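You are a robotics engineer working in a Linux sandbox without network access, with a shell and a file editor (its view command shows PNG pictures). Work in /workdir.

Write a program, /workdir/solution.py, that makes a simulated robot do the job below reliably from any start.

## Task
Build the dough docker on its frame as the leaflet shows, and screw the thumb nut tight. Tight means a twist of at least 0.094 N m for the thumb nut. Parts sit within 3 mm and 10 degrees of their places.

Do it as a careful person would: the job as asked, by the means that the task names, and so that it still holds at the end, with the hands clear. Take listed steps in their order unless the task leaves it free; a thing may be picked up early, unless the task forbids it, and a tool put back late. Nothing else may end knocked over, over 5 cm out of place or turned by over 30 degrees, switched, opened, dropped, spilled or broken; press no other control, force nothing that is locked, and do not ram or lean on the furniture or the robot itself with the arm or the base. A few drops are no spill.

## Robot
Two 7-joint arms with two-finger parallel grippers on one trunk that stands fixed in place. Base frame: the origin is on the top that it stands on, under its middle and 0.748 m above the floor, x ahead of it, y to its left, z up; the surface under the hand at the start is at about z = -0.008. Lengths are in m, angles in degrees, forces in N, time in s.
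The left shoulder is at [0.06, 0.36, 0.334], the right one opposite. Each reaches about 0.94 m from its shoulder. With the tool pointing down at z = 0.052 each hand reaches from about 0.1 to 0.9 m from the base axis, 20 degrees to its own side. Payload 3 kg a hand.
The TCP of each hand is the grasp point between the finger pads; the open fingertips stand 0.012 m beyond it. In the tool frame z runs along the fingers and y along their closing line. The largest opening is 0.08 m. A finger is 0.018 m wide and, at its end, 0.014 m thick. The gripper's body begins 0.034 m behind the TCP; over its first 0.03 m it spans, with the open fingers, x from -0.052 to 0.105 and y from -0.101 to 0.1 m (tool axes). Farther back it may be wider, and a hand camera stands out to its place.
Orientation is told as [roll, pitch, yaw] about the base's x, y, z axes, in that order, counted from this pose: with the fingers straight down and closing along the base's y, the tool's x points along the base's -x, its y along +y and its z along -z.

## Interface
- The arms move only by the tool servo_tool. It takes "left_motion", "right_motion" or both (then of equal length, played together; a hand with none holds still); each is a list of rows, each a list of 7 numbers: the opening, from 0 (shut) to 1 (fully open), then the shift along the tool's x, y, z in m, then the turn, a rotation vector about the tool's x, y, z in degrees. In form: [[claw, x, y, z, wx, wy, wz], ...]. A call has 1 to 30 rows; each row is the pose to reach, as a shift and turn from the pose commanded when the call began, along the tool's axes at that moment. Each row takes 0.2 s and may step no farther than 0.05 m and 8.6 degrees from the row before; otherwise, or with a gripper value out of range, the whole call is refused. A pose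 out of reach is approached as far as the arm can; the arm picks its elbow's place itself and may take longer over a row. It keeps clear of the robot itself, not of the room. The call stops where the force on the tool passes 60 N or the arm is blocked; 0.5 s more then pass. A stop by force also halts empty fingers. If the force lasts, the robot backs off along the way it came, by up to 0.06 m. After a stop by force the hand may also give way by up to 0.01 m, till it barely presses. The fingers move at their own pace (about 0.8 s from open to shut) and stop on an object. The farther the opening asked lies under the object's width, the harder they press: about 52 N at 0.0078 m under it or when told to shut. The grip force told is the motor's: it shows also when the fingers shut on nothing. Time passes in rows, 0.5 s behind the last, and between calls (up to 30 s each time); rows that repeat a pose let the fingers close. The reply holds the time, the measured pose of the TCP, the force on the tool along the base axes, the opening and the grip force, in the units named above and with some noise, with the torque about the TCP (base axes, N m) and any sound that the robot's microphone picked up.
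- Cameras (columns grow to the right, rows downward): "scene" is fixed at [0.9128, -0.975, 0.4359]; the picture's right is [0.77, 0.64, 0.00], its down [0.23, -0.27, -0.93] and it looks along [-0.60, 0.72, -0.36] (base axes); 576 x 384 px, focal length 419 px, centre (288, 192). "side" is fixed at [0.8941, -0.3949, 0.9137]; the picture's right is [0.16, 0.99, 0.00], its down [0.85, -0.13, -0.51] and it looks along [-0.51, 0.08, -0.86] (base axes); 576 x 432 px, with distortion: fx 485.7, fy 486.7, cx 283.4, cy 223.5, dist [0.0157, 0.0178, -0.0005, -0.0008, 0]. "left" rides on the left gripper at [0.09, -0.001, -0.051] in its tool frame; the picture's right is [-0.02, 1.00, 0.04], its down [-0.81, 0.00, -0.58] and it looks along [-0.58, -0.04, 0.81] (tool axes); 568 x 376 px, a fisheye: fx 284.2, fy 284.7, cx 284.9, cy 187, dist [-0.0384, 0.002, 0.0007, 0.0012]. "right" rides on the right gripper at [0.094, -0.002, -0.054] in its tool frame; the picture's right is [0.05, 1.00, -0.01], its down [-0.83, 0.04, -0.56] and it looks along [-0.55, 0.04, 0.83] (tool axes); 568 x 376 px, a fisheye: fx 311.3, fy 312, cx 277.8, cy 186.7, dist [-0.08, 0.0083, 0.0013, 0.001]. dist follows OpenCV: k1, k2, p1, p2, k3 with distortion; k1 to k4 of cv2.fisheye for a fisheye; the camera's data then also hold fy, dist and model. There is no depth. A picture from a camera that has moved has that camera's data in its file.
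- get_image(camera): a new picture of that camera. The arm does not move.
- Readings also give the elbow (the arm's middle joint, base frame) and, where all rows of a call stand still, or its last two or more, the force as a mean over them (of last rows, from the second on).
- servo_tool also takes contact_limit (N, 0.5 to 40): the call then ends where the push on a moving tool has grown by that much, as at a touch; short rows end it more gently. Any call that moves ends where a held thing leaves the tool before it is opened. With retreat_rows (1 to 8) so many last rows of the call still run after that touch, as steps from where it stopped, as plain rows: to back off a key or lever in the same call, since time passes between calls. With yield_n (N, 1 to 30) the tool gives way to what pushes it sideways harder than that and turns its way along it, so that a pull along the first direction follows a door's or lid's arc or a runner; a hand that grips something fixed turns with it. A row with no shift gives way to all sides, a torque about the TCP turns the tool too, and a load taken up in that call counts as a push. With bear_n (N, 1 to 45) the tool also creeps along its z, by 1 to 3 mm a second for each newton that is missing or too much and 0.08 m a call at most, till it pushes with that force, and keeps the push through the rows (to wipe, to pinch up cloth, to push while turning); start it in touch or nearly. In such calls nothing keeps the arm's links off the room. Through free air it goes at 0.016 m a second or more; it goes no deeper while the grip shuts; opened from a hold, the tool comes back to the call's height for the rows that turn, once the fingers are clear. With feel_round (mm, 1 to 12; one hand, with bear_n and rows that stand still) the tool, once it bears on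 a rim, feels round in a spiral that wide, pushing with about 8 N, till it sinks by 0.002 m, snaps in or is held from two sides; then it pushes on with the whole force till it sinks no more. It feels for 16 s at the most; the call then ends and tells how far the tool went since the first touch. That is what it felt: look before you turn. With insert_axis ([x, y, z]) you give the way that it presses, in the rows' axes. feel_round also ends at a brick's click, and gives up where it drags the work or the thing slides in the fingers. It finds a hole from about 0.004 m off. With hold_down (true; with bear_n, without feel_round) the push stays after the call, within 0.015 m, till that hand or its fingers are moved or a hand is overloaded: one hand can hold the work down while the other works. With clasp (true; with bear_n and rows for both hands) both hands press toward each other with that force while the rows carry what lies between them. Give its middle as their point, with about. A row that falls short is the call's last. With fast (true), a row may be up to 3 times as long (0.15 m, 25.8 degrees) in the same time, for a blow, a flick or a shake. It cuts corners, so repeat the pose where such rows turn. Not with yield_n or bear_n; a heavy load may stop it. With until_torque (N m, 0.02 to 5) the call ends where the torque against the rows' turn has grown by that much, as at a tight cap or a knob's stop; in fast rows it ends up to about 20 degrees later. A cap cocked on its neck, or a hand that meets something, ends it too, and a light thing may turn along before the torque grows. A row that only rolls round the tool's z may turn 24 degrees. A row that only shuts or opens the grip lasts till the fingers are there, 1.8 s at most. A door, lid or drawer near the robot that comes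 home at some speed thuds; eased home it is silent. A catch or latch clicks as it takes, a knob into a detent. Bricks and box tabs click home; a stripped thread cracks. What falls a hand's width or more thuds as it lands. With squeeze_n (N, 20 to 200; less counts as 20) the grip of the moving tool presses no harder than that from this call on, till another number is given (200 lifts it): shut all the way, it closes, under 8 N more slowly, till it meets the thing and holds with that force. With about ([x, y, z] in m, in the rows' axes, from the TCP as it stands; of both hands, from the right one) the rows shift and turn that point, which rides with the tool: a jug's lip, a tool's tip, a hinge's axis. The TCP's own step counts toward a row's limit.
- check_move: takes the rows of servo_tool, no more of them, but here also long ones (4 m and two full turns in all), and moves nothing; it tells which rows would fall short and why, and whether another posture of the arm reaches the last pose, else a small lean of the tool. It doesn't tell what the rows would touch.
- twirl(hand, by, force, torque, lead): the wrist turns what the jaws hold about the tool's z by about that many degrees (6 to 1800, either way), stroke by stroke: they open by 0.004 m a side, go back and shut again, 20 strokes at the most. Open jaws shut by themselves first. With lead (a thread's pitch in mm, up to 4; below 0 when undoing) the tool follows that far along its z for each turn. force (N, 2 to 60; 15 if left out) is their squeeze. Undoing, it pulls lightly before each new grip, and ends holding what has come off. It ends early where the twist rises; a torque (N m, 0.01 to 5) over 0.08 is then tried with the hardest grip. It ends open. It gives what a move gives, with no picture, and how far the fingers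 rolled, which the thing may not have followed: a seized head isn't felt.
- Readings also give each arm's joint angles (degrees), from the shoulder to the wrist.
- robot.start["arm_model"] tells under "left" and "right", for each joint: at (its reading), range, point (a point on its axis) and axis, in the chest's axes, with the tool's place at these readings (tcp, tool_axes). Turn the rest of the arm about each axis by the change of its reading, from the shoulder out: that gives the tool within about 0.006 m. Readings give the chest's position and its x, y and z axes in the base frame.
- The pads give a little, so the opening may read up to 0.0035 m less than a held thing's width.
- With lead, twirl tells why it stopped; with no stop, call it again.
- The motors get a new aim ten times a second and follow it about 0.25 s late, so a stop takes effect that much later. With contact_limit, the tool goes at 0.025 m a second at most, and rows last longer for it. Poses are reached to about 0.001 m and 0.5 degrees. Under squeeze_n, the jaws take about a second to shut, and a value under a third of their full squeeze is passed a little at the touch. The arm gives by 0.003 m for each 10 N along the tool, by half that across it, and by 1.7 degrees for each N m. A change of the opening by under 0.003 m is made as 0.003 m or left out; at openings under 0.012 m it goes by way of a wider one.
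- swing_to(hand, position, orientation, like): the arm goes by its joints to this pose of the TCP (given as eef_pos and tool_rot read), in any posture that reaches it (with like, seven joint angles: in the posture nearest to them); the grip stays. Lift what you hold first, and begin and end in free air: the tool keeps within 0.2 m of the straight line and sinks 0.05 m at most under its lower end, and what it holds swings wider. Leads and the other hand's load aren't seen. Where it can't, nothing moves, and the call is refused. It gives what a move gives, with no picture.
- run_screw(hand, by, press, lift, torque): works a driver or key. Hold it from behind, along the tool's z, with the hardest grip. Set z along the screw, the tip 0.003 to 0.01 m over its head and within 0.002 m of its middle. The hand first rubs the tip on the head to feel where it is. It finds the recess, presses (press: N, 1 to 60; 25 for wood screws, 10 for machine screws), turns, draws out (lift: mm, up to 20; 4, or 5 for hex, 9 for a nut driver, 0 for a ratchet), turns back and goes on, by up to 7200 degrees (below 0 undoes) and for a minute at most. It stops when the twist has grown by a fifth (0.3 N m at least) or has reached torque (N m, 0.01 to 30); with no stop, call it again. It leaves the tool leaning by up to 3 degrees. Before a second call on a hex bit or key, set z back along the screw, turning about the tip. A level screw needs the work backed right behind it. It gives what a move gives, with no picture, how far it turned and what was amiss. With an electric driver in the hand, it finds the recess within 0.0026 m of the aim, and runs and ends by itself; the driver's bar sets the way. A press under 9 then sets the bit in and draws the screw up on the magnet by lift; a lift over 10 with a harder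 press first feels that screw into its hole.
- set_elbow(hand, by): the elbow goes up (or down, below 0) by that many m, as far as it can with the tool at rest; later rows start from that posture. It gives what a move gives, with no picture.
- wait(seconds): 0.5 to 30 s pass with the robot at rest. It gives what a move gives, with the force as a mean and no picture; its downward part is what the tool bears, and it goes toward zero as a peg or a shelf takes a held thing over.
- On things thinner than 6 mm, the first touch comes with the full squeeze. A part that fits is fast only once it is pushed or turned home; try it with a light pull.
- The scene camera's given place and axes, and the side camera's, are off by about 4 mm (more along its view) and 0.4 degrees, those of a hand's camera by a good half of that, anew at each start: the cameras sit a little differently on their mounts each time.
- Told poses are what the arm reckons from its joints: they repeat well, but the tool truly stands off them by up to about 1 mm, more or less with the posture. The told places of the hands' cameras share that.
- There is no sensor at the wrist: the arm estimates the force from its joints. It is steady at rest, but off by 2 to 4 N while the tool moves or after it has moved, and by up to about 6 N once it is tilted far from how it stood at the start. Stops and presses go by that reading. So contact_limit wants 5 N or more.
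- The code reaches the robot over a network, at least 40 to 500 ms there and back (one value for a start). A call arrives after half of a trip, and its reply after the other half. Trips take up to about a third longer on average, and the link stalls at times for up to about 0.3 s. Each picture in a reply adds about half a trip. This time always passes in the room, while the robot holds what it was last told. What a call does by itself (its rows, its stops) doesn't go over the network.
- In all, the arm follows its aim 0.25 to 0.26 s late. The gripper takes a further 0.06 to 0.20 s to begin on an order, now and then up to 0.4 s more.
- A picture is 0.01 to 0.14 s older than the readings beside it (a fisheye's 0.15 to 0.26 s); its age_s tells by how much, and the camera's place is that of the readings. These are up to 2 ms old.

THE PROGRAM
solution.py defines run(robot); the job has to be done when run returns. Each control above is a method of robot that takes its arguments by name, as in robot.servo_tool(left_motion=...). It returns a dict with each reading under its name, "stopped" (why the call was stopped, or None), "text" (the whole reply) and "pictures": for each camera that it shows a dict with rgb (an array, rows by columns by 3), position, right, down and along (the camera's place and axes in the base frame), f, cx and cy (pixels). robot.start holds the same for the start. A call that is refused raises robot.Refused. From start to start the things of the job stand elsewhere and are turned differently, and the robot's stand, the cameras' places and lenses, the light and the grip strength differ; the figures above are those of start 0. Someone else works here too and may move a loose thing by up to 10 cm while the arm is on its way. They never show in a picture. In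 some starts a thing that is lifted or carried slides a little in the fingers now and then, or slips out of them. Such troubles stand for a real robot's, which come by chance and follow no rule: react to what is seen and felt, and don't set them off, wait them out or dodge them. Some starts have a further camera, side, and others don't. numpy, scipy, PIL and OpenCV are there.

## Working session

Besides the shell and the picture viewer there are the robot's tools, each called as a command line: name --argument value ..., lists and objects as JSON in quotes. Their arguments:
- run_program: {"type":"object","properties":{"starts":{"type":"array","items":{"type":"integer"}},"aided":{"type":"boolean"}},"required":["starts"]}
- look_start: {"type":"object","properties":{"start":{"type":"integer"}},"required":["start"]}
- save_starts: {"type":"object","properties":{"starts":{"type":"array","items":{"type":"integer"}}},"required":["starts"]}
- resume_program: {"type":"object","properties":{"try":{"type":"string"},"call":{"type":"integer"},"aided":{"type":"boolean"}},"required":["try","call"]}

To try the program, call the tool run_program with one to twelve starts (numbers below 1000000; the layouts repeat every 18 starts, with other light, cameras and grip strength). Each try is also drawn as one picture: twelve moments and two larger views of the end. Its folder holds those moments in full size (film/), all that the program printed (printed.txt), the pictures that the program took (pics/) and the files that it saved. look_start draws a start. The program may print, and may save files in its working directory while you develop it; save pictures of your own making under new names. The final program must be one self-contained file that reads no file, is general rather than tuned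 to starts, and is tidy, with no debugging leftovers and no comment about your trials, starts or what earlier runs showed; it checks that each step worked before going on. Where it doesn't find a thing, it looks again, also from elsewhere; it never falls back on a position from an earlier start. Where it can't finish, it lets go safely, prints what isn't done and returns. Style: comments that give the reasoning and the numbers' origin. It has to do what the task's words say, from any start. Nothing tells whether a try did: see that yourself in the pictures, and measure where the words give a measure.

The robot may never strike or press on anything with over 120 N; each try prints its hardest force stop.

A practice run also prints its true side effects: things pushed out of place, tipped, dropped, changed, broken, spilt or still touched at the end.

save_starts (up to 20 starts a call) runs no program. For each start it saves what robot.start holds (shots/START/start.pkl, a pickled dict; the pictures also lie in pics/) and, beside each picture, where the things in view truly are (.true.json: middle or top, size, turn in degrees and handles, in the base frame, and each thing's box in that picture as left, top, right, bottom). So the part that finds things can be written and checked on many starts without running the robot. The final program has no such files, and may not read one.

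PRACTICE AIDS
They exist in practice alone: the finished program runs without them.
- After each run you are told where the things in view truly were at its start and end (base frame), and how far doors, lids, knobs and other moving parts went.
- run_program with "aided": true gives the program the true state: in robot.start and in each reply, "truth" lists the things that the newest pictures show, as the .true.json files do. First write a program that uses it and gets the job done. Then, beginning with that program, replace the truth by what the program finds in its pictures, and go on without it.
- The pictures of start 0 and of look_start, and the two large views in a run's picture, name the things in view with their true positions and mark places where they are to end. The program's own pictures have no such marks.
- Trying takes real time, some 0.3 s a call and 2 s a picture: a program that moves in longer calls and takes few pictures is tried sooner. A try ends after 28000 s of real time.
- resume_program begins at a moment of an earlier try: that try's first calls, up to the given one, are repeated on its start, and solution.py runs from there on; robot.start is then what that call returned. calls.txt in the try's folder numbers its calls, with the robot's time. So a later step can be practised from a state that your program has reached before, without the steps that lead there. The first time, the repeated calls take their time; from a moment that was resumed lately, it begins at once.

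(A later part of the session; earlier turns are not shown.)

run_program --starts '[424,425,426,427,428,429,430,431,432,433,434,435]'

```text
start 424: the program ran to its end; ended at 1155 s after 624 calls; force stops 0; side effects: none; picture: runs/039_start424/film.png
truly, at the start (base frame, m): end bush middle [0.631, -0.223, -0.005], turned -17.0 degrees; spiked disc middle [0.161, 0.105, -0.004], turned -129.0 degrees; spacer middle [0.423, -0.067, -0.004], turned -44.0 degrees; spiked disc middle [0.096, 0.172, -0.004], turned 131.0 degrees; spacer middle [0.349, -0.36, -0.004], turned -136.0 degrees; spiked disc middle [0.144, -0.01, -0.004], turned 174.0 degrees; spacer middle [0.348, 0.022, -0.004], turned -32.0 degrees; spiked disc middle [0.47, -0.128, -0.004], turned -13.0 degrees; spacer middle [0.388, 0.072, -0.004], turned 176.0 degrees; spiked disc middle [0.46, -0.018, -0.004], turned 10.0 degrees; spacer middle [0.37, -0.274, -0.004], turned 176.0 degrees; spiked disc middle [0.302, -0.152, -0.004], turned 44.0 degrees; end bush middle [0.226, -0.09, -0.005], turned -70.0 degrees; thumb nut middle [0.453, -0.346, 0.001], turned -22.0 degrees; leaflet middle [0.632, 0.048, 0.115], turned -36.0 degrees; docker frame middle [0.347, -0.112, 0.08], turned -47.0 degrees
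truly, at the end (base frame, m): end bush middle [0.286, -0.045, 0.142], turned -18.0 degrees; spiked disc middle [0.285, -0.045, 0.094], turned -166.0 degrees; spacer middle [0.285, -0.045, 0.064], turned -150.0 degrees; spiked disc middle [0.286, -0.045, 0.133], turned 74.0 degrees; spacer middle [0.285, -0.045, 0.123], turned -91.0 degrees; spiked disc middle [0.285, -0.045, 0.055], turned 73.0 degrees; spacer middle [0.285, -0.045, 0.045], turned -30.0 degrees; spiked disc middle [0.286, -0.045, 0.113], turned -107.0 degrees; spacer middle [0.285, -0.045, 0.084], turned -92.0 degrees; spiked disc middle [0.285, -0.045, 0.074], turned 44.0 degrees; spacer middle [0.285, -0.045, 0.103], turned 176.0 degrees; spiked disc middle [0.285, -0.045, 0.035], turned 103.0 degrees; end bush middle [0.285, -0.045, 0.026], turned -20.0 degrees; thumb nut middle [0.286, -0.045, 0.158], turned 45.0 degrees
Trying again: the spiked disc is no longer where it was.
Trying again: no hand can get at the thumb nut.
All parts are on the axle, and the thumb nut is tight.

start 425: the program ran to its end; ended at 915 s after 511 calls; force stops 0; side effects: none; picture: runs/039_start425/film.png
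truly, at the start (base frame, m): end bush middle [0.454, -0.474, 0.001], turned 73.0 degrees; spiked disc middle [0.571, -0.134, 0.003], turned 130.0 degrees; spacer middle [0.541, -0.059, 0.002], turned 146.0 degrees; spiked disc middle [0.349, -0.081, 0.003], turned -23.0 degrees; spacer middle [0.73, -0.339, 0.002], turned 137.0 degrees; spiked disc middle [0.645, -0.393, 0.003], turned 41.0 degrees; spacer middle [0.356, -0.203, 0.002], turned 96.0 degrees; spiked disc middle [0.631, -0.271, 0.003], turned 164.0 degrees; spacer middle [0.832, -0.297, 0.002], turned 164.0 degrees; spiked disc middle [0.52, -0.415, 0.003], turned 113.0 degrees; spacer middle [0.698, -0.183, 0.002], turned 90.0 degrees; spiked disc middle [0.237, -0.142, 0.003], turned -95.0 degrees; end bush middle [0.21, 0.029, 0.001], turned -22.0 degrees; thumb nut middle [0.458, -0.095, 0.008], turned 24.0 degrees; leaflet middle [0.688, 0.048, 0.127], turned -41.0 degrees; docker frame middle [0.5, -0.248, 0.093], turned -39.0 degrees
truly, at the end (base frame, m): end bush middle [0.423, -0.186, 0.036], turned 118.0 degrees; spiked disc middle [0.423, -0.186, 0.066], turned 114.0 degrees; spacer middle [0.423, -0.186, 0.077], turned 145.0 degrees; spiked disc middle [0.423, -0.186, 0.045], turned -38.0 degrees; spacer middle [0.424, -0.186, 0.119], turned 137.0 degrees; spiked disc middle [0.424, -0.186, 0.15], turned 21.0 degrees; spacer middle [0.423, -0.186, 0.056], turned 97.0 degrees; spiked disc middle [0.424, -0.186, 0.108], turned 75.0 degrees; spacer middle [0.424, -0.186, 0.14], turned 165.0 degrees; spiked disc middle [0.424, -0.186, 0.129], turned 112.0 degrees; spacer middle [0.423, -0.186, 0.098], turned 82.0 degrees; spiked disc middle [0.423, -0.186, 0.087], turned -98.0 degrees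; end bush middle [0.424, -0.186, 0.16], turned -22.0 degrees; thumb nut middle [0.424, -0.186, 0.177], turned -18.0 degrees
All parts are on the axle, and the thumb nut is tight.

start 426: the program ran to its end; ended at 1183 s after 615 calls; force stops 0; side effects: none; picture: runs/039_start426/film.png
truly, at the start (base frame, m): end bush middle [0.253, -0.247, 0.001], turned 1.0 degrees; spiked disc middle [0.139, 0.0, 0.003], turned 120.0 degrees; spacer middle [0.558, -0.48, 0.002], turned 31.0 degrees; spiked disc middle [0.052, -0.204, 0.003], turned 55.0 degrees; spacer middle [0.535, -0.359, 0.002], turned 104.0 degrees; spiked disc middle [0.633, -0.473, 0.003], turned -177.0 degrees; spacer middle [0.474, -0.108, 0.002], turned 155.0 degrees; spiked disc middle [0.495, -0.241, 0.003], turned 13.0 degrees; spacer middle [0.416, -0.077, 0.002], turned -113.0 degrees; spiked disc middle [0.281, -0.343, 0.003], turned -21.0 degrees; spacer middle [0.318, -0.163, 0.002], turned -150.0 degrees; spiked disc middle [0.659, -0.38, 0.003], turned 71.0 degrees; end bush middle [0.2, -0.075, 0.001], turned 147.0 degrees; thumb nut middle [0.425, -0.181, 0.008], turned -86.0 degrees; docker frame middle [0.416, -0.311, 0.089], turned -50.0 degrees; leaflet middle [0.627, -0.02, 0.123], turned -49.0 degrees
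truly, at the end (base frame, m): end bush middle [0.357, -0.24, 0.034], turned -51.0 degrees; spiked disc middle [0.358, -0.239, 0.103], turned 98.0 degrees; spacer middle [0.358, -0.239, 0.133], turned 14.0 degrees; spiked disc middle [0.358, -0.239, 0.083], turned 69.0 degrees; spacer middle [0.358, -0.239, 0.113], turned -4.0 degrees; spiked disc middle [0.359, -0.239, 0.143], turned -171.0 degrees; spacer middle [0.358, -0.239, 0.093], turned 154.0 degrees; spiked disc middle [0.357, -0.24, 0.043], turned 40.0 degrees; spacer middle [0.357, -0.24, 0.073], turned -113.0 degrees; spiked disc middle [0.357, -0.24, 0.063], turned 9.0 degrees; spacer middle [0.357, -0.24, 0.053], turned -164.0 degrees; spiked disc middle [0.358, -0.239, 0.123], turned 38.0 degrees; end bush middle [0.359, -0.239, 0.153], turned 152.0 degrees; thumb nut middle [0.359, -0.239, 0.169], turned -162.0 degrees
Trying again: the spiked disc slipped out of the fingers.
Trying again: the spiked disc is no longer where it was.
Trying again: the spiked disc is no longer where it was.
Trying again: the spiked disc is no longer where it was.
Trying again: the spiked disc is no longer where it was.
All parts are on the axle, and the thumb nut is tight.

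start 427: the program ran to its end; ended at 1100 s after 582 calls; force stops 0; side effects: none; picture: runs/039_start427/film.png
truly, at the start (base frame, m): end bush middle [0.499, -0.382, 0.003], turned -177.0 degrees; spiked disc middle [0.307, -0.081, 0.005], turned 27.0 degrees; spacer middle [0.234, -0.382, 0.004], turned -32.0 degrees; spiked disc middle [0.225, 0.014, 0.005], turned 107.0 degrees; spacer middle [0.506, -0.552, 0.004], turned 49.0 degrees; spiked disc middle [0.228, -0.247, 0.005], turned -104.0 degrees; spacer middle [0.271, -0.449, 0.004], turned -124.0 degrees; spiked disc middle [0.483, -0.002, 0.005], turned -79.0 degrees; spacer middle [0.491, -0.451, 0.004], turned 60.0 degrees; spiked disc middle [0.435, -0.2, 0.005], turned -51.0 degrees; spacer middle [0.348, -0.516, 0.004], turned -15.0 degrees; spiked disc middle [0.42, -0.111, 0.005], turned -39.0 degrees; end bush middle [0.41, -0.41, 0.003], turned -150.0 degrees; thumb nut middle [0.451, -0.279, 0.01], turned 169.0 degrees; docker frame middle [0.353, -0.375, 0.095], turned -88.0 degrees; leaflet middle [0.68, -0.336, 0.124], turned -78.0 degrees
truly, at the end (base frame, m): end bush middle [0.35, -0.277, 0.161], turned -169.0 degrees; spiked disc middle [0.35, -0.277, 0.109], turned 32.0 degrees; spacer middle [0.35, -0.277, 0.057], turned 47.0 degrees; spiked disc middle [0.35, -0.277, 0.151], turned 92.0 degrees; spacer middle [0.35, -0.277, 0.141], turned 49.0 degrees; spiked disc middle [0.35, -0.277, 0.089], turned -118.0 degrees; spacer middle [0.351, -0.277, 0.078], turned -20.0 degrees; spiked disc middle [0.35, -0.277, 0.13], turned -88.0 degrees; spacer middle [0.35, -0.277, 0.099], turned 62.0 degrees; spiked disc middle [0.351, -0.277, 0.047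], turned -59.0 degrees; spacer middle [0.35, -0.277, 0.12], turned -46.0 degrees; spiked disc middle [0.35, -0.277, 0.068], turned -178.0 degrees; end bush middle [0.35, -0.277, 0.038], turned -120.0 degrees; thumb nut middle [0.35, -0.277, 0.178], turned 179.0 degrees
Trying again: the fingers did not close on the spiked disc.
All parts are on the axle, and the thumb nut is tight.

start 428: the program ran to its end; ended at 968 s after 544 calls; force stops 0; side effects: none; picture: runs/039_start428/film.png
truly, at the start (base frame, m): end bush middle [0.209, 0.183, 0.0], turned 177.0 degrees; spiked disc middle [0.583, 0.191, 0.001], turned -86.0 degrees; spacer middle [0.521, 0.399, 0.001], turned 177.0 degrees; spiked disc middle [0.56, 0.523, 0.001], turned -1.0 degrees; spacer middle [0.643, 0.441, 0.001], turned -169.0 degrees; spiked disc middle [0.504, 0.211, 0.001], turned 127.0 degrees; spacer middle [0.441, 0.107, 0.001], turned 108.0 degrees; spiked disc middle [0.251, -0.034, 0.001], turned 42.0 degrees; spacer middle [0.238, 0.131, 0.001], turned -124.0 degrees; spiked disc middle [0.291, 0.464, 0.001], turned -73.0 degrees; spacer middle [0.292, 0.086, 0.001], turned 113.0 degrees; spiked disc middle [0.313, 0.368, 0.001], turned -60.0 degrees; end bush middle [0.066, 0.105, 0.0], turned 59.0 degrees; thumb nut middle [0.478, 0.063, 0.007], turned -80.0 degrees; leaflet middle [0.671, 0.011, 0.128], turned -142.0 degrees; docker frame middle [0.406, 0.217, 0.09], turned -136.0 degrees
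truly, at the end (base frame, m): end bush middle [0.473, 0.281, 0.034], turned 178.0 degrees; spiked disc middle [0.473, 0.28, 0.064], turned -76.0 degrees; spacer middle [0.473, 0.28, 0.053], turned 177.0 degrees; spiked disc middle [0.473, 0.28, 0.105], turned -17.0 degrees; spacer middle [0.473, 0.28, 0.095], turned -171.0 degrees; spiked disc middle [0.473, 0.281, 0.043], turned -74.0 degrees; spacer middle [0.473, 0.28, 0.074], turned -119.0 degrees; spiked disc middle [0.473, 0.28, 0.146], turned 43.0 degrees; spacer middle [0.473, 0.28, 0.136], turned -81.0 degrees; spiked disc middle [0.473, 0.28, 0.126], turned -106.0 degrees; spacer middle [0.473, 0.28, 0.115], turned 124.0 degrees; spiked disc middle [0.473, 0.28, 0.084], turned 14.0 degrees; end bush middle [0.474, 0.28, 0.156], turned -1.0 degrees; thumb nut middle [0.474, 0.279, 0.173], turned 120.0 degrees
All parts are on the axle, and the thumb nut is tight.

start 429: the program ran to its end; ended at 1102 s after 581 calls; force stops 0; side effects: none; picture: runs/039_start429/film.png
truly, at the start (base frame, m): end bush middle [0.414, -0.494, 0.004], turned 68.0 degrees; spiked disc middle [0.109, -0.054, 0.005], turned 154.0 degrees; spacer middle [0.42, -0.319, 0.005], turned 154.0 degrees; spiked disc middle [0.476, -0.196, 0.005], turned -58.0 degrees; spacer middle [0.167, -0.202, 0.005], turned -94.0 degrees; spiked disc middle [0.336, -0.267, 0.005], turned 18.0 degrees; spacer middle [0.272, -0.434, 0.005], turned 111.0 degrees; spiked disc middle [0.446, -0.094, 0.005], turned -166.0 degrees; spacer middle [0.618, -0.198, 0.005], turned 81.0 degrees; spiked disc middle [0.637, -0.4, 0.005], turned -72.0 degrees; spacer middle [0.264, -0.279, 0.005], turned -72.0 degrees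; spiked disc middle [0.217, -0.132, 0.005], turned 37.0 degrees; end bush middle [0.596, -0.305, 0.004], turned 72.0 degrees; thumb nut middle [0.412, -0.371, 0.01], turned -19.0 degrees; docker frame middle [0.454, -0.261, 0.09], turned -46.0 degrees; leaflet middle [0.617, 0.028, 0.13], turned -45.0 degrees
truly, at the end (base frame, m): end bush middle [0.392, -0.193, 0.153], turned 66.0 degrees; spiked disc middle [0.392, -0.194, 0.124], turned 163.0 degrees; spacer middle [0.391, -0.195, 0.055], turned 138.0 degrees; spiked disc middle [0.39, -0.195, 0.045], turned 163.0 degrees; spacer middle [0.392, -0.195, 0.094], turned -95.0 degrees; spiked disc middle [0.391, -0.195, 0.065], turned 161.0 degrees; spacer middle [0.392, -0.194, 0.134], turned 119.0 degrees; spiked disc middle [0.391, -0.194, 0.084], turned -167.0 degrees; spacer middle [0.392, -0.194, 0.114], turned 79.0 degrees; spiked disc middle [0.392, -0.194, 0.144], turned -77.0 degrees; spacer middle [0.391, -0.194, 0.075], turned -51.0 degrees; spiked disc middle [0.392, -0.194, 0.104], turned 13.0 degrees; end bush middle [0.39, -0.195, 0.036], turned -13.0 degrees; thumb nut middle [0.393, -0.194, 0.169], turned -13.0 degrees
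Trying again: the thumb nut has slid in the fingers.
All parts are on the axle, and the thumb nut is tight.

start 430: the program ran to its end; ended at 1348 s after 618 calls; force stops 0; side effects: none; picture: runs/039_start430/film.png
truly, at the start (base frame, m): end bush middle [0.476, -0.444, -0.003], turned -35.0 degrees; spiked disc middle [0.067, -0.173, -0.001], turned 65.0 degrees; spacer middle [0.324, -0.459, -0.002], turned -139.0 degrees; spiked disc middle [0.334, 0.135, -0.001], turned -145.0 degrees; spacer middle [0.342, -0.494, -0.002], turned 33.0 degrees; spiked disc middle [0.232, -0.285, -0.001], turned 49.0 degrees; spacer middle [0.47, -0.153, -0.002], turned 106.0 degrees; spiked disc middle [0.169, -0.179, -0.001], turned -94.0 degrees; spacer middle [0.231, -0.178, -0.002], turned -126.0 degrees; spiked disc middle [0.308, -0.295, -0.001], turned -91.0 degrees; spacer middle [0.338, -0.39, -0.002], turned -110.0 degrees; spiked disc middle [0.06, 0.083, -0.001], turned -114.0 degrees; end bush middle [0.386, -0.065, -0.003], turned -46.0 degrees; thumb nut middle [0.534, -0.207, 0.004], turned 48.0 degrees; leaflet middle [0.616, -0.033, 0.117], turned -51.0 degrees; docker frame middle [0.401, -0.23, 0.083], turned -47.0 degrees
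truly, at the end (base frame, m): end bush middle [0.34, -0.16, 0.145], turned -34.0 degrees; spiked disc middle [0.34, -0.161, 0.097], turned 103.0 degrees; spacer middle [0.339, -0.161, 0.107], turned -136.0 degrees; spiked disc middle [0.34, -0.161, 0.116], turned -166.0 degrees; spacer middle [0.34, -0.161, 0.126], turned 34.0 degrees; spiked disc middle [0.339, -0.161, 0.058], turned 40.0 degrees; spacer middle [0.339, -0.161, 0.067], turned 152.0 degrees; spiked disc middle [0.339, -0.161, 0.077], turned -76.0 degrees; spacer middle [0.339, -0.161, 0.048], turned -63.0 degrees; spiked disc middle [0.339, -0.161, 0.038], turned -138.0 degrees; spacer middle [0.339, -0.161, 0.087], turned -154.0 degrees; spiked disc middle [0.34, -0.161, 0.136], turned -46.0 degrees; end bush middle [0.339, -0.161, 0.029], turned -50.0 degrees; thumb nut middle [0.34, -0.16, 0.161], turned 29.0 degrees
All parts are on the axle, and the thumb nut is tight.

start 431: the program ran to its end; ended at 1598 s after 825 calls; force stops 0; side effects: none; picture: runs/039_start431/film.png
truly, at the start (base frame, m): end bush middle [0.595, -0.143, -0.002], turned 83.0 degrees; spiked disc middle [0.217, 0.017, 0.0], turned -38.0 degrees; spacer middle [0.44, -0.44, -0.001], turned -106.0 degrees; spiked disc middle [0.351, -0.105, 0.0], turned 17.0 degrees; spacer middle [0.646, -0.39, -0.001], turned 107.0 degrees; spiked disc middle [0.146, -0.106, 0.0], turned 116.0 degrees; spacer middle [0.427, -0.138, -0.001], turned 108.0 degrees; spiked disc middle [0.462, -0.055, 0.0], turned 149.0 degrees; spacer middle [0.473, -0.401, -0.001], turned 38.0 degrees; spiked disc middle [0.317, -0.26, 0.0], turned -135.0 degrees; spacer middle [0.707, -0.296, -0.001], turned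 -99.0 degrees; spiked disc middle [0.194, -0.349, 0.0], turned -124.0 degrees; end bush middle [0.558, -0.324, -0.002], turned -132.0 degrees; thumb nut middle [0.563, -0.195, 0.005], turned -3.0 degrees; leaflet middle [0.664, 0.037, 0.119], turned -48.0 degrees; docker frame middle [0.463, -0.223, 0.09], turned -39.0 degrees
truly, at the end (base frame, m): end bush middle [0.409, -0.179, 0.033], turned 128.0 degrees; spiked disc middle [0.411, -0.177, 0.105], turned -41.0 degrees; spacer middle [0.411, -0.177, 0.094], turned -108.0 degrees; spiked disc middle [0.41, -0.179, 0.042], turned -8.0 degrees; spacer middle [0.412, -0.176, 0.136], turned 101.0 degrees; spiked disc middle [0.411, -0.177, 0.126], turned 137.0 degrees; spacer middle [0.41, -0.178, 0.052], turned 105.0 degrees; spiked disc middle [0.411, -0.178, 0.084], turned 109.0 degrees; spacer middle [0.41, -0.178, 0.073], turned 39.0 degrees; spiked disc middle [0.41, -0.178, 0.063], turned -133.0 degrees; spacer middle [0.411, -0.177, 0.115], turned -103.0 degrees; spiked disc middle [0.412, -0.176, 0.147], turned -73.0 degrees; end bush middle [0.412, -0.176, 0.156], turned -135.0 degrees; thumb nut middle [0.412, -0.175, 0.174], turned -166.0 degrees
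Trying again: the thumb nut was not seen on the axle.
Trying again: the thumb nut is no longer where it was.
Trying again: the thumb nut is no longer where it was.
Trying again: the thumb nut is no longer where it was.
Trying again: the thumb nut is no longer where it was.
Trying again: the thumb nut is no longer where it was.
Trying again: the thumb nut was not seen clearly.
Trying again: the thumb nut was not seen clearly.
Trying again: the thumb nut was not seen clearly.
Not done: no thumb nut was found that a hand can pick up. Still to be fitted: thumb nut.

start 432: the program ran to its end; ended at 1070 s after 604 calls; force stops 0; side effects: none; picture: runs/039_start432/film.png
truly, at the start (base frame, m): end bush middle [0.317, -0.448, -0.004], turned 95.0 degrees; spiked disc middle [0.587, -0.561, -0.003], turned 28.0 degrees; spacer middle [0.435, -0.219, -0.003], turned 34.0 degrees; spiked disc middle [0.279, 0.019, -0.003], turned -107.0 degrees; spacer middle [0.056, -0.202, -0.003], turned -129.0 degrees; spiked disc middle [0.154, 0.028, -0.003], turned -106.0 degrees; spacer middle [0.375, -0.415, -0.003], turned 46.0 degrees; spiked disc middle [0.546, -0.235, -0.003], turned -8.0 degrees; spacer middle [0.329, -0.361, -0.003], turned -158.0 degrees; spiked disc middle [0.364, -0.137, -0.003], turned 54.0 degrees; spacer middle [0.665, -0.52, -0.003], turned -127.0 degrees; spiked disc middle [0.281, -0.126, -0.003], turned -72.0 degrees; end bush middle [0.379, -0.311, -0.004], turned -104.0 degrees; thumb nut middle [0.217, -0.211, 0.002], turned -175.0 degrees; leaflet middle [0.687, -0.055, 0.125], turned -40.0 degrees; docker frame middle [0.438, -0.287, 0.083], turned -43.0 degrees
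truly, at the end (base frame, m): end bush middle [0.368, -0.222, 0.146], turned 138.0 degrees; spiked disc middle [0.369, -0.222, 0.137], turned 48.0 degrees; spacer middle [0.368, -0.222, 0.067], turned 143.0 degrees; spiked disc middle [0.368, -0.222, 0.117], turned -132.0 degrees; spacer middle [0.368, -0.222, 0.107], turned -116.0 degrees; spiked disc middle [0.368, -0.222, 0.097], turned -162.0 degrees; spacer middle [0.368, -0.222, 0.087], turned 46.0 degrees; spiked disc middle [0.369, -0.222, 0.077], turned -133.0 degrees; spacer middle [0.368, -0.222, 0.047], turned 169.0 degrees; spiked disc middle [0.368, -0.222, 0.037], turned -13.0 degrees; spacer middle [0.368, -0.222, 0.127], turned -127.0 degrees; spiked disc middle [0.368, -0.222, 0.057], turned -101.0 degrees; end bush middle [0.368, -0.222, 0.028], turned -104.0 degrees; thumb nut middle [0.369, -0.222, 0.163], turned 172.0 degrees
Trying again: the spiked disc has slid in the fingers.
Trying again: the spiked disc is no longer where it was.
Trying again: the spiked disc has slid in the fingers.
All parts are on the axle, and the thumb nut is tight.

start 433: the program ran to its end; ended at 1065 s after 559 calls; force stops 0; side effects: none; picture: runs/039_start433/film.png
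truly, at the start (base frame, m): end bush middle [0.175, 0.117, 0.002], turned -106.0 degrees; spiked disc middle [0.725, 0.427, 0.003], turned -64.0 degrees; spacer middle [0.313, 0.014, 0.003], turned -180.0 degrees; spiked disc middle [0.519, 0.343, 0.003], turned 88.0 degrees; spacer middle [0.103, 0.168, 0.003], turned 31.0 degrees; spiked disc middle [0.53, 0.244, 0.003], turned -141.0 degrees; spacer middle [0.246, -0.014, 0.003], turned 170.0 degrees; spiked disc middle [0.661, 0.165, 0.003], turned 172.0 degrees; spacer middle [0.293, 0.332, 0.003], turned -70.0 degrees; spiked disc middle [0.466, 0.458, 0.003], turned -84.0 degrees; spacer middle [0.248, 0.248, 0.003], turned -169.0 degrees; spiked disc middle [0.316, 0.253, 0.003], turned -135.0 degrees; end bush middle [0.446, 0.07, 0.002], turned -150.0 degrees; thumb nut middle [0.579, 0.321, 0.008], turned -76.0 degrees; leaflet middle [0.525, -0.121, 0.13], turned -150.0 degrees; docker frame middle [0.337, 0.117, 0.091], turned -141.0 degrees
truly, at the end (base frame, m): end bush middle [0.412, 0.175, 0.156], turned -120.0 degrees; spiked disc middle [0.412, 0.175, 0.147], turned -80.0 degrees; spacer middle [0.411, 0.176, 0.075], turned -128.0 degrees; spiked disc middle [0.412, 0.176, 0.085], turned 69.0 degrees; spacer middle [0.412, 0.175, 0.137], turned 30.0 degrees; spiked disc middle [0.411, 0.176, 0.065], turned -140.0 degrees; spacer middle [0.412, 0.175, 0.116], turned 170.0 degrees; spiked disc middle [0.412, 0.176, 0.106], turned 160.0 degrees; spacer middle [0.412, 0.176, 0.096], turned -67.0 degrees; spiked disc middle [0.412, 0.175, 0.126], turned -80.0 degrees; spacer middle [0.411, 0.176, 0.055], turned -123.0 degrees; spiked disc middle [0.411, 0.176, 0.044], turned -140.0 degrees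; end bush middle [0.411, 0.176, 0.035], turned -30.0 degrees; thumb nut middle [0.412, 0.175, 0.173], turned 64.0 degrees
All parts are on the axle, and the thumb nut is tight.

start 434: the program ran to its end; ended at 1281 s after 826 calls; force stops 0; side effects: none; picture: runs/039_start434/film.png
truly, at the start (base frame, m): end bush middle [0.329, -0.065, 0.001], turned -99.0 degrees; spiked disc middle [0.273, -0.19, 0.002], turned -95.0 degrees; spacer middle [0.455, -0.154, 0.002], turned 7.0 degrees; spiked disc middle [0.441, 0.189, 0.002], turned -125.0 degrees; spacer middle [0.494, -0.43, 0.002], turned -27.0 degrees; spiked disc middle [0.118, -0.063, 0.002], turned -19.0 degrees; spacer middle [0.333, -0.487, 0.002], turned -8.0 degrees; spiked disc middle [0.451, -0.035, 0.002], turned -46.0 degrees; spacer middle [0.259, -0.269, 0.002], turned 104.0 degrees; spiked disc middle [0.533, -0.264, 0.002], turned -22.0 degrees; spacer middle [0.336, -0.436, 0.002], turned 48.0 degrees; spiked disc middle [0.265, -0.445, 0.002], turned 90.0 degrees; end bush middle [0.564, -0.155, 0.001], turned -12.0 degrees; thumb nut middle [0.517, 0.078, 0.007], turned 137.0 degrees; docker frame middle [0.399, -0.259, 0.088], turned -86.0 degrees; leaflet middle [0.715, -0.21, 0.124], turned -81.0 degrees
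truly, at the end (base frame, m): end bush middle [0.393, -0.194, 0.033], turned 7.0 degrees; spiked disc middle [0.393, -0.194, 0.042], turned -54.0 degrees; spacer middle [0.393, -0.194, 0.052], turned -156.0 degrees; spiked disc middle [0.391, -0.194, 0.122], turned -53.0 degrees; spacer middle [0.391, -0.194, 0.112], turned -25.0 degrees; spiked disc middle [0.39, -0.194, 0.142], turned -143.0 degrees; spacer middle [0.39, -0.194, 0.132], turned 10.0 degrees; spiked disc middle [0.392, -0.194, 0.062], turned -54.0 degrees; spacer middle [0.392, -0.194, 0.072], turned 92.0 degrees; spiked disc middle [0.392, -0.194, 0.082], turned 36.0 degrees; spacer middle [0.391, -0.194, 0.092], turned 96.0 degrees; spiked disc middle [0.391, -0.194, 0.102], turned 127.0 degrees; end bush middle [0.39, -0.194, 0.151], turned 46.0 degrees; thumb nut middle [0.389, -0.194, 0.168], turned -78.0 degrees
Trying again: the spiked disc is no longer where it was.
Trying again: the spiked disc slipped out of the fingers.
Trying again: the spiked disc has slid in the fingers.
Trying again: the spacer has slid in the fingers.
Trying again: the spacer has slid in the fingers.
Trying again: the thumb nut was not seen on the axle.
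Trying again: the thumb nut was not seen on the axle.
Trying again: the thumb nut was not seen on the axle.
Trying again: the thumb nut was not seen on the axle.
Trying again: the thumb nut was not seen on the axle.
Trying again: the thumb nut was not seen on the axle.
Trying again: the thumb nut was not seen on the axle.
Trying again: the thumb nut was not seen on the axle.
Trying again: the thumb nut was not seen on the axle.
Trying again: the thumb nut was not seen on the axle.
Trying again: the thumb nut was not seen on the axle.
Trying again: the thumb nut was not seen on the axle.
Trying again: the thumb nut was not seen on the axle.
Trying again: the thumb nut was not seen on the axle.
Trying again: the thumb nut was not seen on the axle.
Trying again: the thumb nut was not seen on the axle.
Trying again: the thumb nut was not seen on the axle.
Trying again: the thumb nut was not seen on the axle.
Trying again: the thumb nut was not seen on the axle.
Trying again: the thumb nut was not seen on the axle.
Trying again: the thumb nut was not seen on the axle.
Trying again: the thumb nut was not seen on the axle.
Trying again: the thumb nut was not seen on the axle.
Trying again: the thumb nut was not seen on the axle.
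Trying again: the thumb nut was not seen on the axle.
Trying again: the thumb nut was not seen on the axle.
Trying again: the thumb nut was not seen on the axle.
Trying again: the thumb nut was not seen on the axle.
Trying again: the thumb nut was not seen on the axle.
Trying again: the thumb nut was not seen on the axle.
Trying again: the thumb nut was not seen on the axle.
Trying again: the thumb nut was not seen on the axle.
Trying again: the thumb nut was not seen on the axle.
Trying again: the thumb nut was not seen on the axle.
Trying again: the thumb nut was not seen on the axle.
Trying again: the thumb nut was not seen on the axle.
Trying again: the thumb nut was not seen on the axle.
Trying again: the thumb nut was not seen on the axle.
Not done: the next thumb nut could not be fitted. Still to be fitted: thumb nut.

start 435: the program ran to its end; ended at 1216 s after 612 calls; force stops 0; side effects: none; picture: runs/039_start435/film.png
truly, at the start (base frame, m): end bush middle [0.218, 0.135, -0.001], turned 149.0 degrees; spiked disc middle [0.645, 0.457, 0.0], turned -118.0 degrees; spacer middle [0.367, 0.244, 0.0], turned -59.0 degrees; spiked disc middle [0.683, 0.282, 0.0], turned 159.0 degrees; spacer middle [0.373, 0.058, 0.0], turned 126.0 degrees; spiked disc middle [0.54, 0.26, 0.0], turned -165.0 degrees; spacer middle [0.408, 0.103, 0.0], turned 130.0 degrees; spiked disc middle [0.58, 0.178, 0.0], turned -57.0 degrees; spacer middle [0.299, 0.224, 0.0], turned -132.0 degrees; spiked disc middle [0.333, 0.323, 0.0], turned -47.0 degrees; spacer middle [0.109, 0.135, 0.0], turned -137.0 degrees; spiked disc middle [0.431, 0.426, 0.0], turned -50.0 degrees; end bush middle [0.275, 0.01, -0.001], turned 23.0 degrees; thumb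 nut middle [0.182, 0.186, 0.006], turned 114.0 degrees; docker frame middle [0.362, 0.139, 0.088], turned -138.0 degrees; leaflet middle [0.61, -0.101, 0.118], turned -141.0 degrees
truly, at the end (base frame, m): end bush middle [0.433, 0.202, 0.032], turned 156.0 degrees; spiked disc middle [0.434, 0.2, 0.144], turned -137.0 degrees; spacer middle [0.433, 0.201, 0.052], turned -44.0 degrees; spiked disc middle [0.434, 0.2, 0.123], turned 163.0 degrees; spacer middle [0.434, 0.2, 0.092], turned 95.0 degrees; spiked disc middle [0.433, 0.202, 0.041], turned -136.0 degrees; spacer middle [0.434, 0.2, 0.113], turned 82.0 degrees; spiked disc middle [0.434, 0.201, 0.062], turned -17.0 degrees; spacer middle [0.433, 0.201, 0.072], turned -69.0 degrees; spiked disc middle [0.434, 0.201, 0.082], turned 44.0 degrees; spacer middle [0.434, 0.2, 0.133], turned -153.0 degrees; spiked disc middle [0.434, 0.201, 0.103], turned -47.0 degrees; end bush middle [0.434, 0.199, 0.153], turned 117.0 degrees; thumb nut middle [0.435, 0.2, 0.17], turned 124.0 degrees
Trying again: the fingers did not close on the spacer.
All parts are on the axle, and the thumb nut is tight.
```

```bash
cd /workdir/runs; for s in 431 434; do echo == $s; grep -n "twirl" 039_start$s/calls.txt | cut -c1-300; ls 039_start$s/pics | tail -n +1 | grep png | wc -l; done; ls 039_start431; sed -n 1,5p 039_start431/calls.txt | cut -c1-200; ls 039_start431/pics | sed -n 1,8p
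```

```text
== 431
541:541 993.4 s twirl
554:554 1080.9 s twirl
566:566 1119.1 s twirl
578:578 1181.2 s twirl
163
== 434
606:606 970.4 s twirl
618:618 1070.8 s twirl
629:629 1105.0 s twirl
206
calls.txt
film
film.png
pics
printed.txt
solution.py
1 0.2 s get_image
2 0.5 s get_image
3 1.2 s get_image
4 3.8 s servo_tool
5 5.9 s servo_tool
000_left.json
000_left.png
000_right.json
000_right.png
000_scene.json
000_scene.png
000_side.json
000_side.png
```

```bash
cd /workdir/dev; cat src/50_measure.py src/45_outlines.py
```

```text
# ---------------------------------------------------------------------------
# Measuring things from near by
# ---------------------------------------------------------------------------

def measure_frame(views, frame):
    """The frame's outline, which also gives the table's height and the kit's size."""
    def shaft(eye):
        return rod_edges(eye, 0.045 * UP, 0.155 * UP, AXLE_RADIUS, 40)

    axes = turn_by(frame.yaw * UP)
    axle = fit_shape(views, shaft, frame.foot, axes, 1.0, trials(span(0.012, 0.0005), span(0.012, 0.0005)),
                     shift=(0.001, 0.001, 0))
    return fit_shape(views, frame_edges, axle.place, axes, 1.0,
                     trials(z=span(0.012, 0.001), yaw=span(4, 0.5), scale=span(0.08, 0.005)),
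                     shift=(0.001, 0.001, 0.002), turn=(0, 0, 1), size=0.01)


def tilted_fits(view, part, scale):
    """The other ways in which a part may lie: on its rim or, the nut, on its head."""
    kind, shifts = part.kind, trials(span(0.011, 0.001), span(0.011, 0.001))
    for tilt, toward in [*lattice([90], np.arange(0, 360, 15))] + [(180, 0)] * (kind is NUT):
        axes = turn_by(toward * UP) @ turn_by([0, tilt, 0])
        middle = part.place + scale * (kind.radius if tilt == 90 else kind.height / 2) * UP
        fit = fit_shape([view], partial(part_edges, kind), middle - scale * kind.height / 2 * axes[:, 2],
                        axes, scale, np.hstack([shifts[:, :3] @ axes, shifts[:, 3:]]),
                        shift=[0.001] * 3, turn=(5 * (tilt == 90), 0, 0))
        if kind is NUT and unit(fit.place - view.position) @ axes[:, 2] > 0.25:
            # Its outline is the same from both ends, but from this one its bore has to show black.
            ring = kind.bore * heading(np.arange(0, 360, 45)) @ axes.T
            bore, boss = (view.read(view.smooth, fit.place + times * ring)[0].mean() for times in (0.4, 1.6))
            fit.share += 0.4 - 0.5 * bore / max(boss, bore, 0.01)
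        yield fit


def measure_part(view, part, scale):
    """A part on the table. The second of the fit's axes lies level, a quarter turn on from Part.turn.
    From some sides two ways to lie look alike; then it stays with the one believed so far."""
    turns = span(13.5, 3) if part.kind is DISC else (0,)
    fits = [fit_shape([view], partial(part_edges, part.kind), part.place, np.eye(3), scale,
                      trials(span(0.011, 0.0008), span(0.011, 0.0008), yaw=turns),
                      shift=(0.002, 0.002, 0), turn=(0, 0, 3 * (part.kind is DISC)), size=0.02)]
    if part.kind is not DISC:
        fits += tilted_fits(view, part, scale)
    return max(fits, key=lambda fit: fit.share + 0.06 * (abs(slope(fit.axes) - part.tilt) < 45))


def measure_tip(views, frame, bare):
    """The axle's tip. The frame has about a degree of play in its stand, so the tip wanders. Its height
    stays, and is no longer sought once it is known: glints lower on the thread can look like the top."""
    unsure = 0.003 if len(frame.heights) < 3 else 0.0
    return fit_shape(views, partial(tip_edges, length=min(bare - 0.002, 0.04)), frame.tip, np.eye(3), frame.scale,
                     trials(span(0.005, 0.0004), span(0.005, 0.0004), span(unsure, 0.001)),
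                     shift=(0.001, 0.001, 0.001), turn=(0.5, 0.5, 0))


def measure_held(view, kind, foot, scale):
    """A part in the upright hand, whose foot is expected at this place in the tool frame."""
    axes = view.tool @ TOOL_DOWN

    def edges(eye):     # a disc is held between its spikes
        between = turn_by(15 * UP)
        return part_edges(kind, eye @ between) @ between.T

    return fit_shape([view], edges, view.tcp + view.tool @ foot, axes, scale,
                     trials(x=span(0.012, 0.0003)),
                     shift=(0.002, 0.0005, 0.0002), turn=(1, 2, 2), size=0.01)


def measure_nut(views, frame):
    """The nut, anywhere on the thread."""
    return fit_shape(views, partial(part_edges, NUT), frame.tip - 0.007 * UP, np.eye(3), frame.scale,
                     trials(span(0.009, 0.0006), span(0.009, 0.0006), span(0.009, 0.00075)),
                     shift=(0.001, 0.001, 0.001), turn=(1, 1, 0))


def measure_stacked(views, kind, frame, foot_z):
    """A part on the axle, with its foot at this height or, if it has stuck on the way, higher.
    The frame may have slid a little toward its handle, and lean a little to either side."""
    share = (foot_z - frame.foot[2]) / (frame.tip[2] - frame.foot[2])
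    place = frame.foot + share * (frame.tip - frame.foot)
    changes = trials(0.002 + span(0.003, 0.001), span(0.004 * share ** 2, 0.001),
                     np.arange(-0.005, frame.tip[2] - foot_z, 0.001), yaw=span(13.5, 3) if kind is DISC else (0,))
    return fit_shape(views, partial(part_edges, kind), place, turn_by(frame.yaw * UP), frame.scale, changes,
                     shift=(0.0006, 0.0006, 0.003), turn=(0, 0, 3 * (kind is DISC)))


# ---------------------------------------------------------------------------
# Outlines of the kit's pieces, each in its own axes, for a camera at `eye`
# ---------------------------------------------------------------------------

def rod_edges(eye, a, b, radius, count):
    """The two sides of a round rod."""
    a, b = np.asarray(a, float), np.asarray(b, float)
    aside = np.cross(unit(b - a), eye - a)
    nearer = min(radius / max(np.linalg.norm(aside), 1e-9), 1.0)
    front = nearer * np.cross(unit(aside), unit(b - a))
    offsets = [radius * (front + side * np.sqrt(1 - nearer ** 2) * unit(aside)) for side in (-1, 1)]
    return np.concatenate([segment(a + offset, b + offset, count) for offset in offsets])


def drum_edges(eye, radius, bottom, top):
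    """What stands out of a cylinder: the far side of the face in sight, the other's near side, two flanks."""
    near = bearing(eye)
    half = np.degrees(np.arccos(min(radius / np.hypot(*eye[:2]), 1.0)))
    shown, hidden = (top, bottom) if eye[2] > bottom else (bottom, top)
    return np.concatenate([arc(shown * UP, radius, near + half + 10, near + 350 - half, 28),
                           arc(hidden * UP, radius, near - half, near + half, 28),
                           rod_edges(eye, (bottom + 0.001) * UP, (top - 0.001) * UP, radius, 5)])


def part_edges(kind, eye):
    near = bearing(eye)
    if kind is NUT:     # its head up to the chamfer, and so much of the boss under it as stands out beside it
        under = 0.0069
        boss = drum_edges(eye, 0.0088, 0.0, under - 0.001)
        beside = level_distance(boss[:, 0], (boss[:, 0, 2:] - under) * eye / eye[2]) > kind.face + 0.001
        return np.concatenate([drum_edges(eye, kind.face, under, 0.0193), boss[beside]])
    edges = [arc(kind.height * UP, kind.bore, near - 75, near + 75, 12)]
    if kind is not DISC:
        return np.concatenate(edges + [drum_edges(eye, kind.face, 0.0, kind.height)])
    edges.append(arc(kind.height * UP, kind.face, 0, 350, 36))
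    middle = kind.height / 2 * UP
    for out in heading(near - wrap(near, 30) + span(120, 30)):      # the hub hides the other spikes
        across = unit(np.cross(out, eye - middle))
        edges += [segment(middle + 0.0185 * out + side * 0.0022 * across,
                          middle + 0.025 * out + side * 0.0013 * across, 4) for side in (-1, 1)]
        point = middle + kind.radius * out
        edges.append(segment(point - 0.0003 * across, point + 0.0003 * across, 2))
    return np.concatenate(edges)


def tip_edges(eye, length):
    """So much of the axle as is bare, from its chamfered top down. The grey thread shows
    well; the shaft under it mirrors the wood."""
    near = bearing(eye)
    edges = [arc(0 * UP, 0.0031, near + 115, near + 245, 20),
             rod_edges(eye, -0.0012 * UP, -min(length, THREAD_LENGTH) * UP, AXLE_RADIUS, 14)]
    if length > THREAD_LENGTH + 0.004:
        edges += [arc(-THREAD_LENGTH * UP, AXLE_RADIUS, near - 65, near + 65, 12),
                  rod_edges(eye, -THREAD_LENGTH * UP, -length * UP, AXLE_RADIUS, 12)]
    return np.concatenate(edges)


def frame_edges(eye):
    """The stand's plate and rim, the handle and the axle."""
    near = np.sign(eye[1])
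    plate, rim = near * STAND_HALF_WIDTH, near * RIM_HALF_WIDTH
    return np.concatenate([
        segment([STAND_FROM, plate, 0], [STAND_TO, plate, 0], 40),
        segment([STAND_FROM, -plate, STAND_HEIGHT], [0.045, -plate, STAND_HEIGHT], 20),
        segment([STAND_FROM, -plate, STAND_HEIGHT], [STAND_FROM, plate, STAND_HEIGHT], 20),
        segment([STAND_TO, rim, STAND_HEIGHT], [STAND_TO, plate, STAND_HEIGHT], 6),
        segment([STAND_TO, -rim, RIM_HEIGHT], [STAND_TO, rim, RIM_HEIGHT], 14),
        rod_edges(eye, [0.12, 0, HANDLE_HEIGHT], [0.185, 0, HANDLE_HEIGHT], HANDLE_RADIUS, 15),
        AXLE_TOP * UP + tip_edges(eye - AXLE_TOP * UP, 0.13)])


@dataclass
class Fit:
    place: np.ndarray
    axes: np.ndarray
    scale: float
    share: float        # of its outline that was found: 0.4 to 0.9 if it is there, up to 0.3 from stray edges


def trials(x=(0,), y=(0,), z=(0,), pitch=(0,), yaw=(0,), scale=(0,)):
    """Changes of a shape's place (m), turn (degrees) and size to be tried, along its own axes."""
    return lattice(x, y, z, [0], pitch, yaw, scale)


def fit_shape(views, edges_for, place, axes, scale, changes, shift, turn=(0, 0, 0), size=0.0, **options):
    """Lay a shape on the pictures: take the best of the changes, then refine it.
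    shift, turn and size tell how far from there it may truly be."""
    edges = {view: edges_for((view.position - place) @ axes / scale) for view in views}

    def model(x, view):
        turned = edges[view] @ turn_by(-x[..., 3:6])[..., None, :, :]
        return place + (x[..., None, None, :3] + (scale + x[..., None, None, 6:]) * turned) @ axes.T

    scores = [sum(edge_score(view, model(batch, view)) for view in views)
              for batch in np.array_split(changes, 1 + len(changes) // 500)]
    spread = np.maximum([*shift, *turn, size], 1e-6)
    x, share = fit_edges(views, model, changes[np.hstack(scores).argmax()], spread, **options)
    return Fit(place + axes @ x[:3], axes @ turn_by(x[3:6]), scale + x[6], share)
```

```bash
cd /workdir/runs; sed -n 535,605p 039_start431/calls.txt | grep -nE "twirl|get_image"; ls 039_start431/pics | grep png | sed -n 95,135p | tr '\n' ' '; echo; sed -n 600,650p 039_start434/calls.txt | grep -E "twirl|get_image"; ls 039_start434/pics | grep png | sed -n 110,140p | tr '\n' ' '; cat 039_start434/pics/$(ls 039_start434/pics | grep json | sed -n 130p); cat ../dev/t_411.py | head -40; cat ../dev/t_nut2.py
```

```text
2:536 915.6 s get_image
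7:541 993.4 s twirl
13:547 1002.8 s get_image
15:549 1004.8 s get_image
20:554 1080.9 s twirl
26:560 1090.5 s get_image
28:562 1092.5 s get_image
32:566 1119.1 s twirl
37:571 1126.8 s get_image
39:573 1128.8 s get_image
44:578 1181.2 s twirl
49:583 1188.0 s get_image
51:585 1189.9 s get_image
54:588 1193.4 s get_image
59:593 1201.0 s get_image
63:597 1206.9 s get_image
67:601 1211.8 s get_image
71:605 1218.4 s get_image
494_right.png 497_right.png 501_right.png 507_right.png 509_right.png 517_right.png 522_right.png 536_right.png 540_right.png 546_right.png 548_right.png 555_right.png 559_right.png 575_right.png 579_right.png 585_right.png 587_right.png 600_right.png 602_right.png 614_right.png 616_right.png 625_right.png 627_right.png 638_right.png 640_right.png 643_right.png 648_right.png 652_right.png 656_right.png 660_right.png 667_right.png 671_right.png 676_right.png 681_right.png 685_right.png 691_right.png 695_right.png 700_right.png 707_right.png 714_right.png 718_right.png 
601 896.0 s get_image
606 970.4 s twirl
611 977.5 s get_image
613 979.1 s get_image
618 1070.8 s twirl
623 1075.0 s get_image
625 1076.6 s get_image
629 1105.0 s twirl
634 1111.9 s get_image
636 1113.5 s get_image
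639 1116.2 s get_image
641 1117.8 s get_image
644 1120.4 s get_image
646 1122.0 s get_image
649 1124.7 s get_image
579_right.png 593_right.png 596_right.png 600_right.png 604_right.png 606_right.png 613_right.png 618_right.png 623_right.png 627_right.png 629_right.png 636_right.png 641_right.png 644_right.png 648_right.png 652_right.png 654_right.png 666_right.png 668_right.png 679_right.png 681_right.png 690_right.png 692_right.png 695_right.png 697_right.png 700_right.png 702_right.png 705_right.png 707_right.png 711_right.png 713_right.png {"position": [0.4126, -0.2583, 0.2664], "right": [-0.9898, 0.1343, -0.0476], "down": [0.0933, 0.8635, 0.4955], "along": [0.1076, 0.486, -0.8673], "f": 306.0, "cx": 278.4, "cy": 186.4, "fy": 306.7, "dist": [-0.0677, 0.008, 0.0003, 0.0003], "model": "fisheye", "age_s": 0.186}from rec import *; from truth import runpics
def survey_views(run,last):
    ps=runpics(run); out=[]; first={p['name'][4:]:p for p in ps if p['name'][:3]=='000'}
    for p in ps:
        n,cam=p['name'].split('_')
        if not 1<=int(n)<=last: continue
        v=View(p)
        if cam in('left','right'):
            q=View(first[cam]); T0=TOOL_DOWN; tool=v.axes.T@q.axes@T0; tcp=v.position-tool@[.092,0,-.052]
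            v=hand_view(p,tcp,tool,.08,np.zeros(3))
        out.append(v)
    return out
if __name__=='__main__':
    np.set_printoptions(precision=3)
    for last in (31,74):
        vs=survey_views('035_start411',last); lf=find_leaflet(vs,-.005); print(len(vs),find_frame(vs,-.005).foot,lf,find_wall(vs,-.005,lf))
    vs=survey_views('034_start303',99)[:12]; lf=find_leaflet(vs,-.005); print(lf,find_wall(vs,-.005,lf))
    im=cv2.imread('../runs/035_start411/film/04_56s.png'); print(im.shape); cv2.imwrite('../view/a.png',im)
from rec import *; from show import grid
items=[]
for r,k in(('013_start9',.998),('015_start121',1.014),('016_start121',1.014)):
    for n,a,fit in records(r):
        if fit is not None and n=='measure_held' and a[1] is NUT: v=a[0]; items.append((v,v.tcp+v.tool@a[2],k,True))
        elif n=='measure_part' and a[1].kind is NUT and fit.share>.3: items.append((a[0],fit.place,k,False))
views=[i[0] for i in items]
def model(x,v):
    i=views.index(v); _,p,k,held=items[i]; p=p+[x[4+2*i],x[5+2*i],0]; eye=(v.position-items[i][1])/k; near=bearing(eye)
    e=drum_edges(eye,x[0],x[1],x[2])
    if held: e=np.concatenate([e[3:25],e[31:53],arc(0*UP,x[3],near-40,near+40,12)])
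    return p+k*e
x,sh=fit_edges(views,model,[.0145,.0066,.0204,.0095]+[0]*2*len(views),[.001]*4+[.0006]*2*len(views),reaches=(4,3,2,2,1.5,1.5))
np.set_printoptions(precision=2); print(x*1e3,sh)
grid([crop(v,p+.01*UP,55,3,[model(x,v)]) for v,p,k,h in items],4)
```

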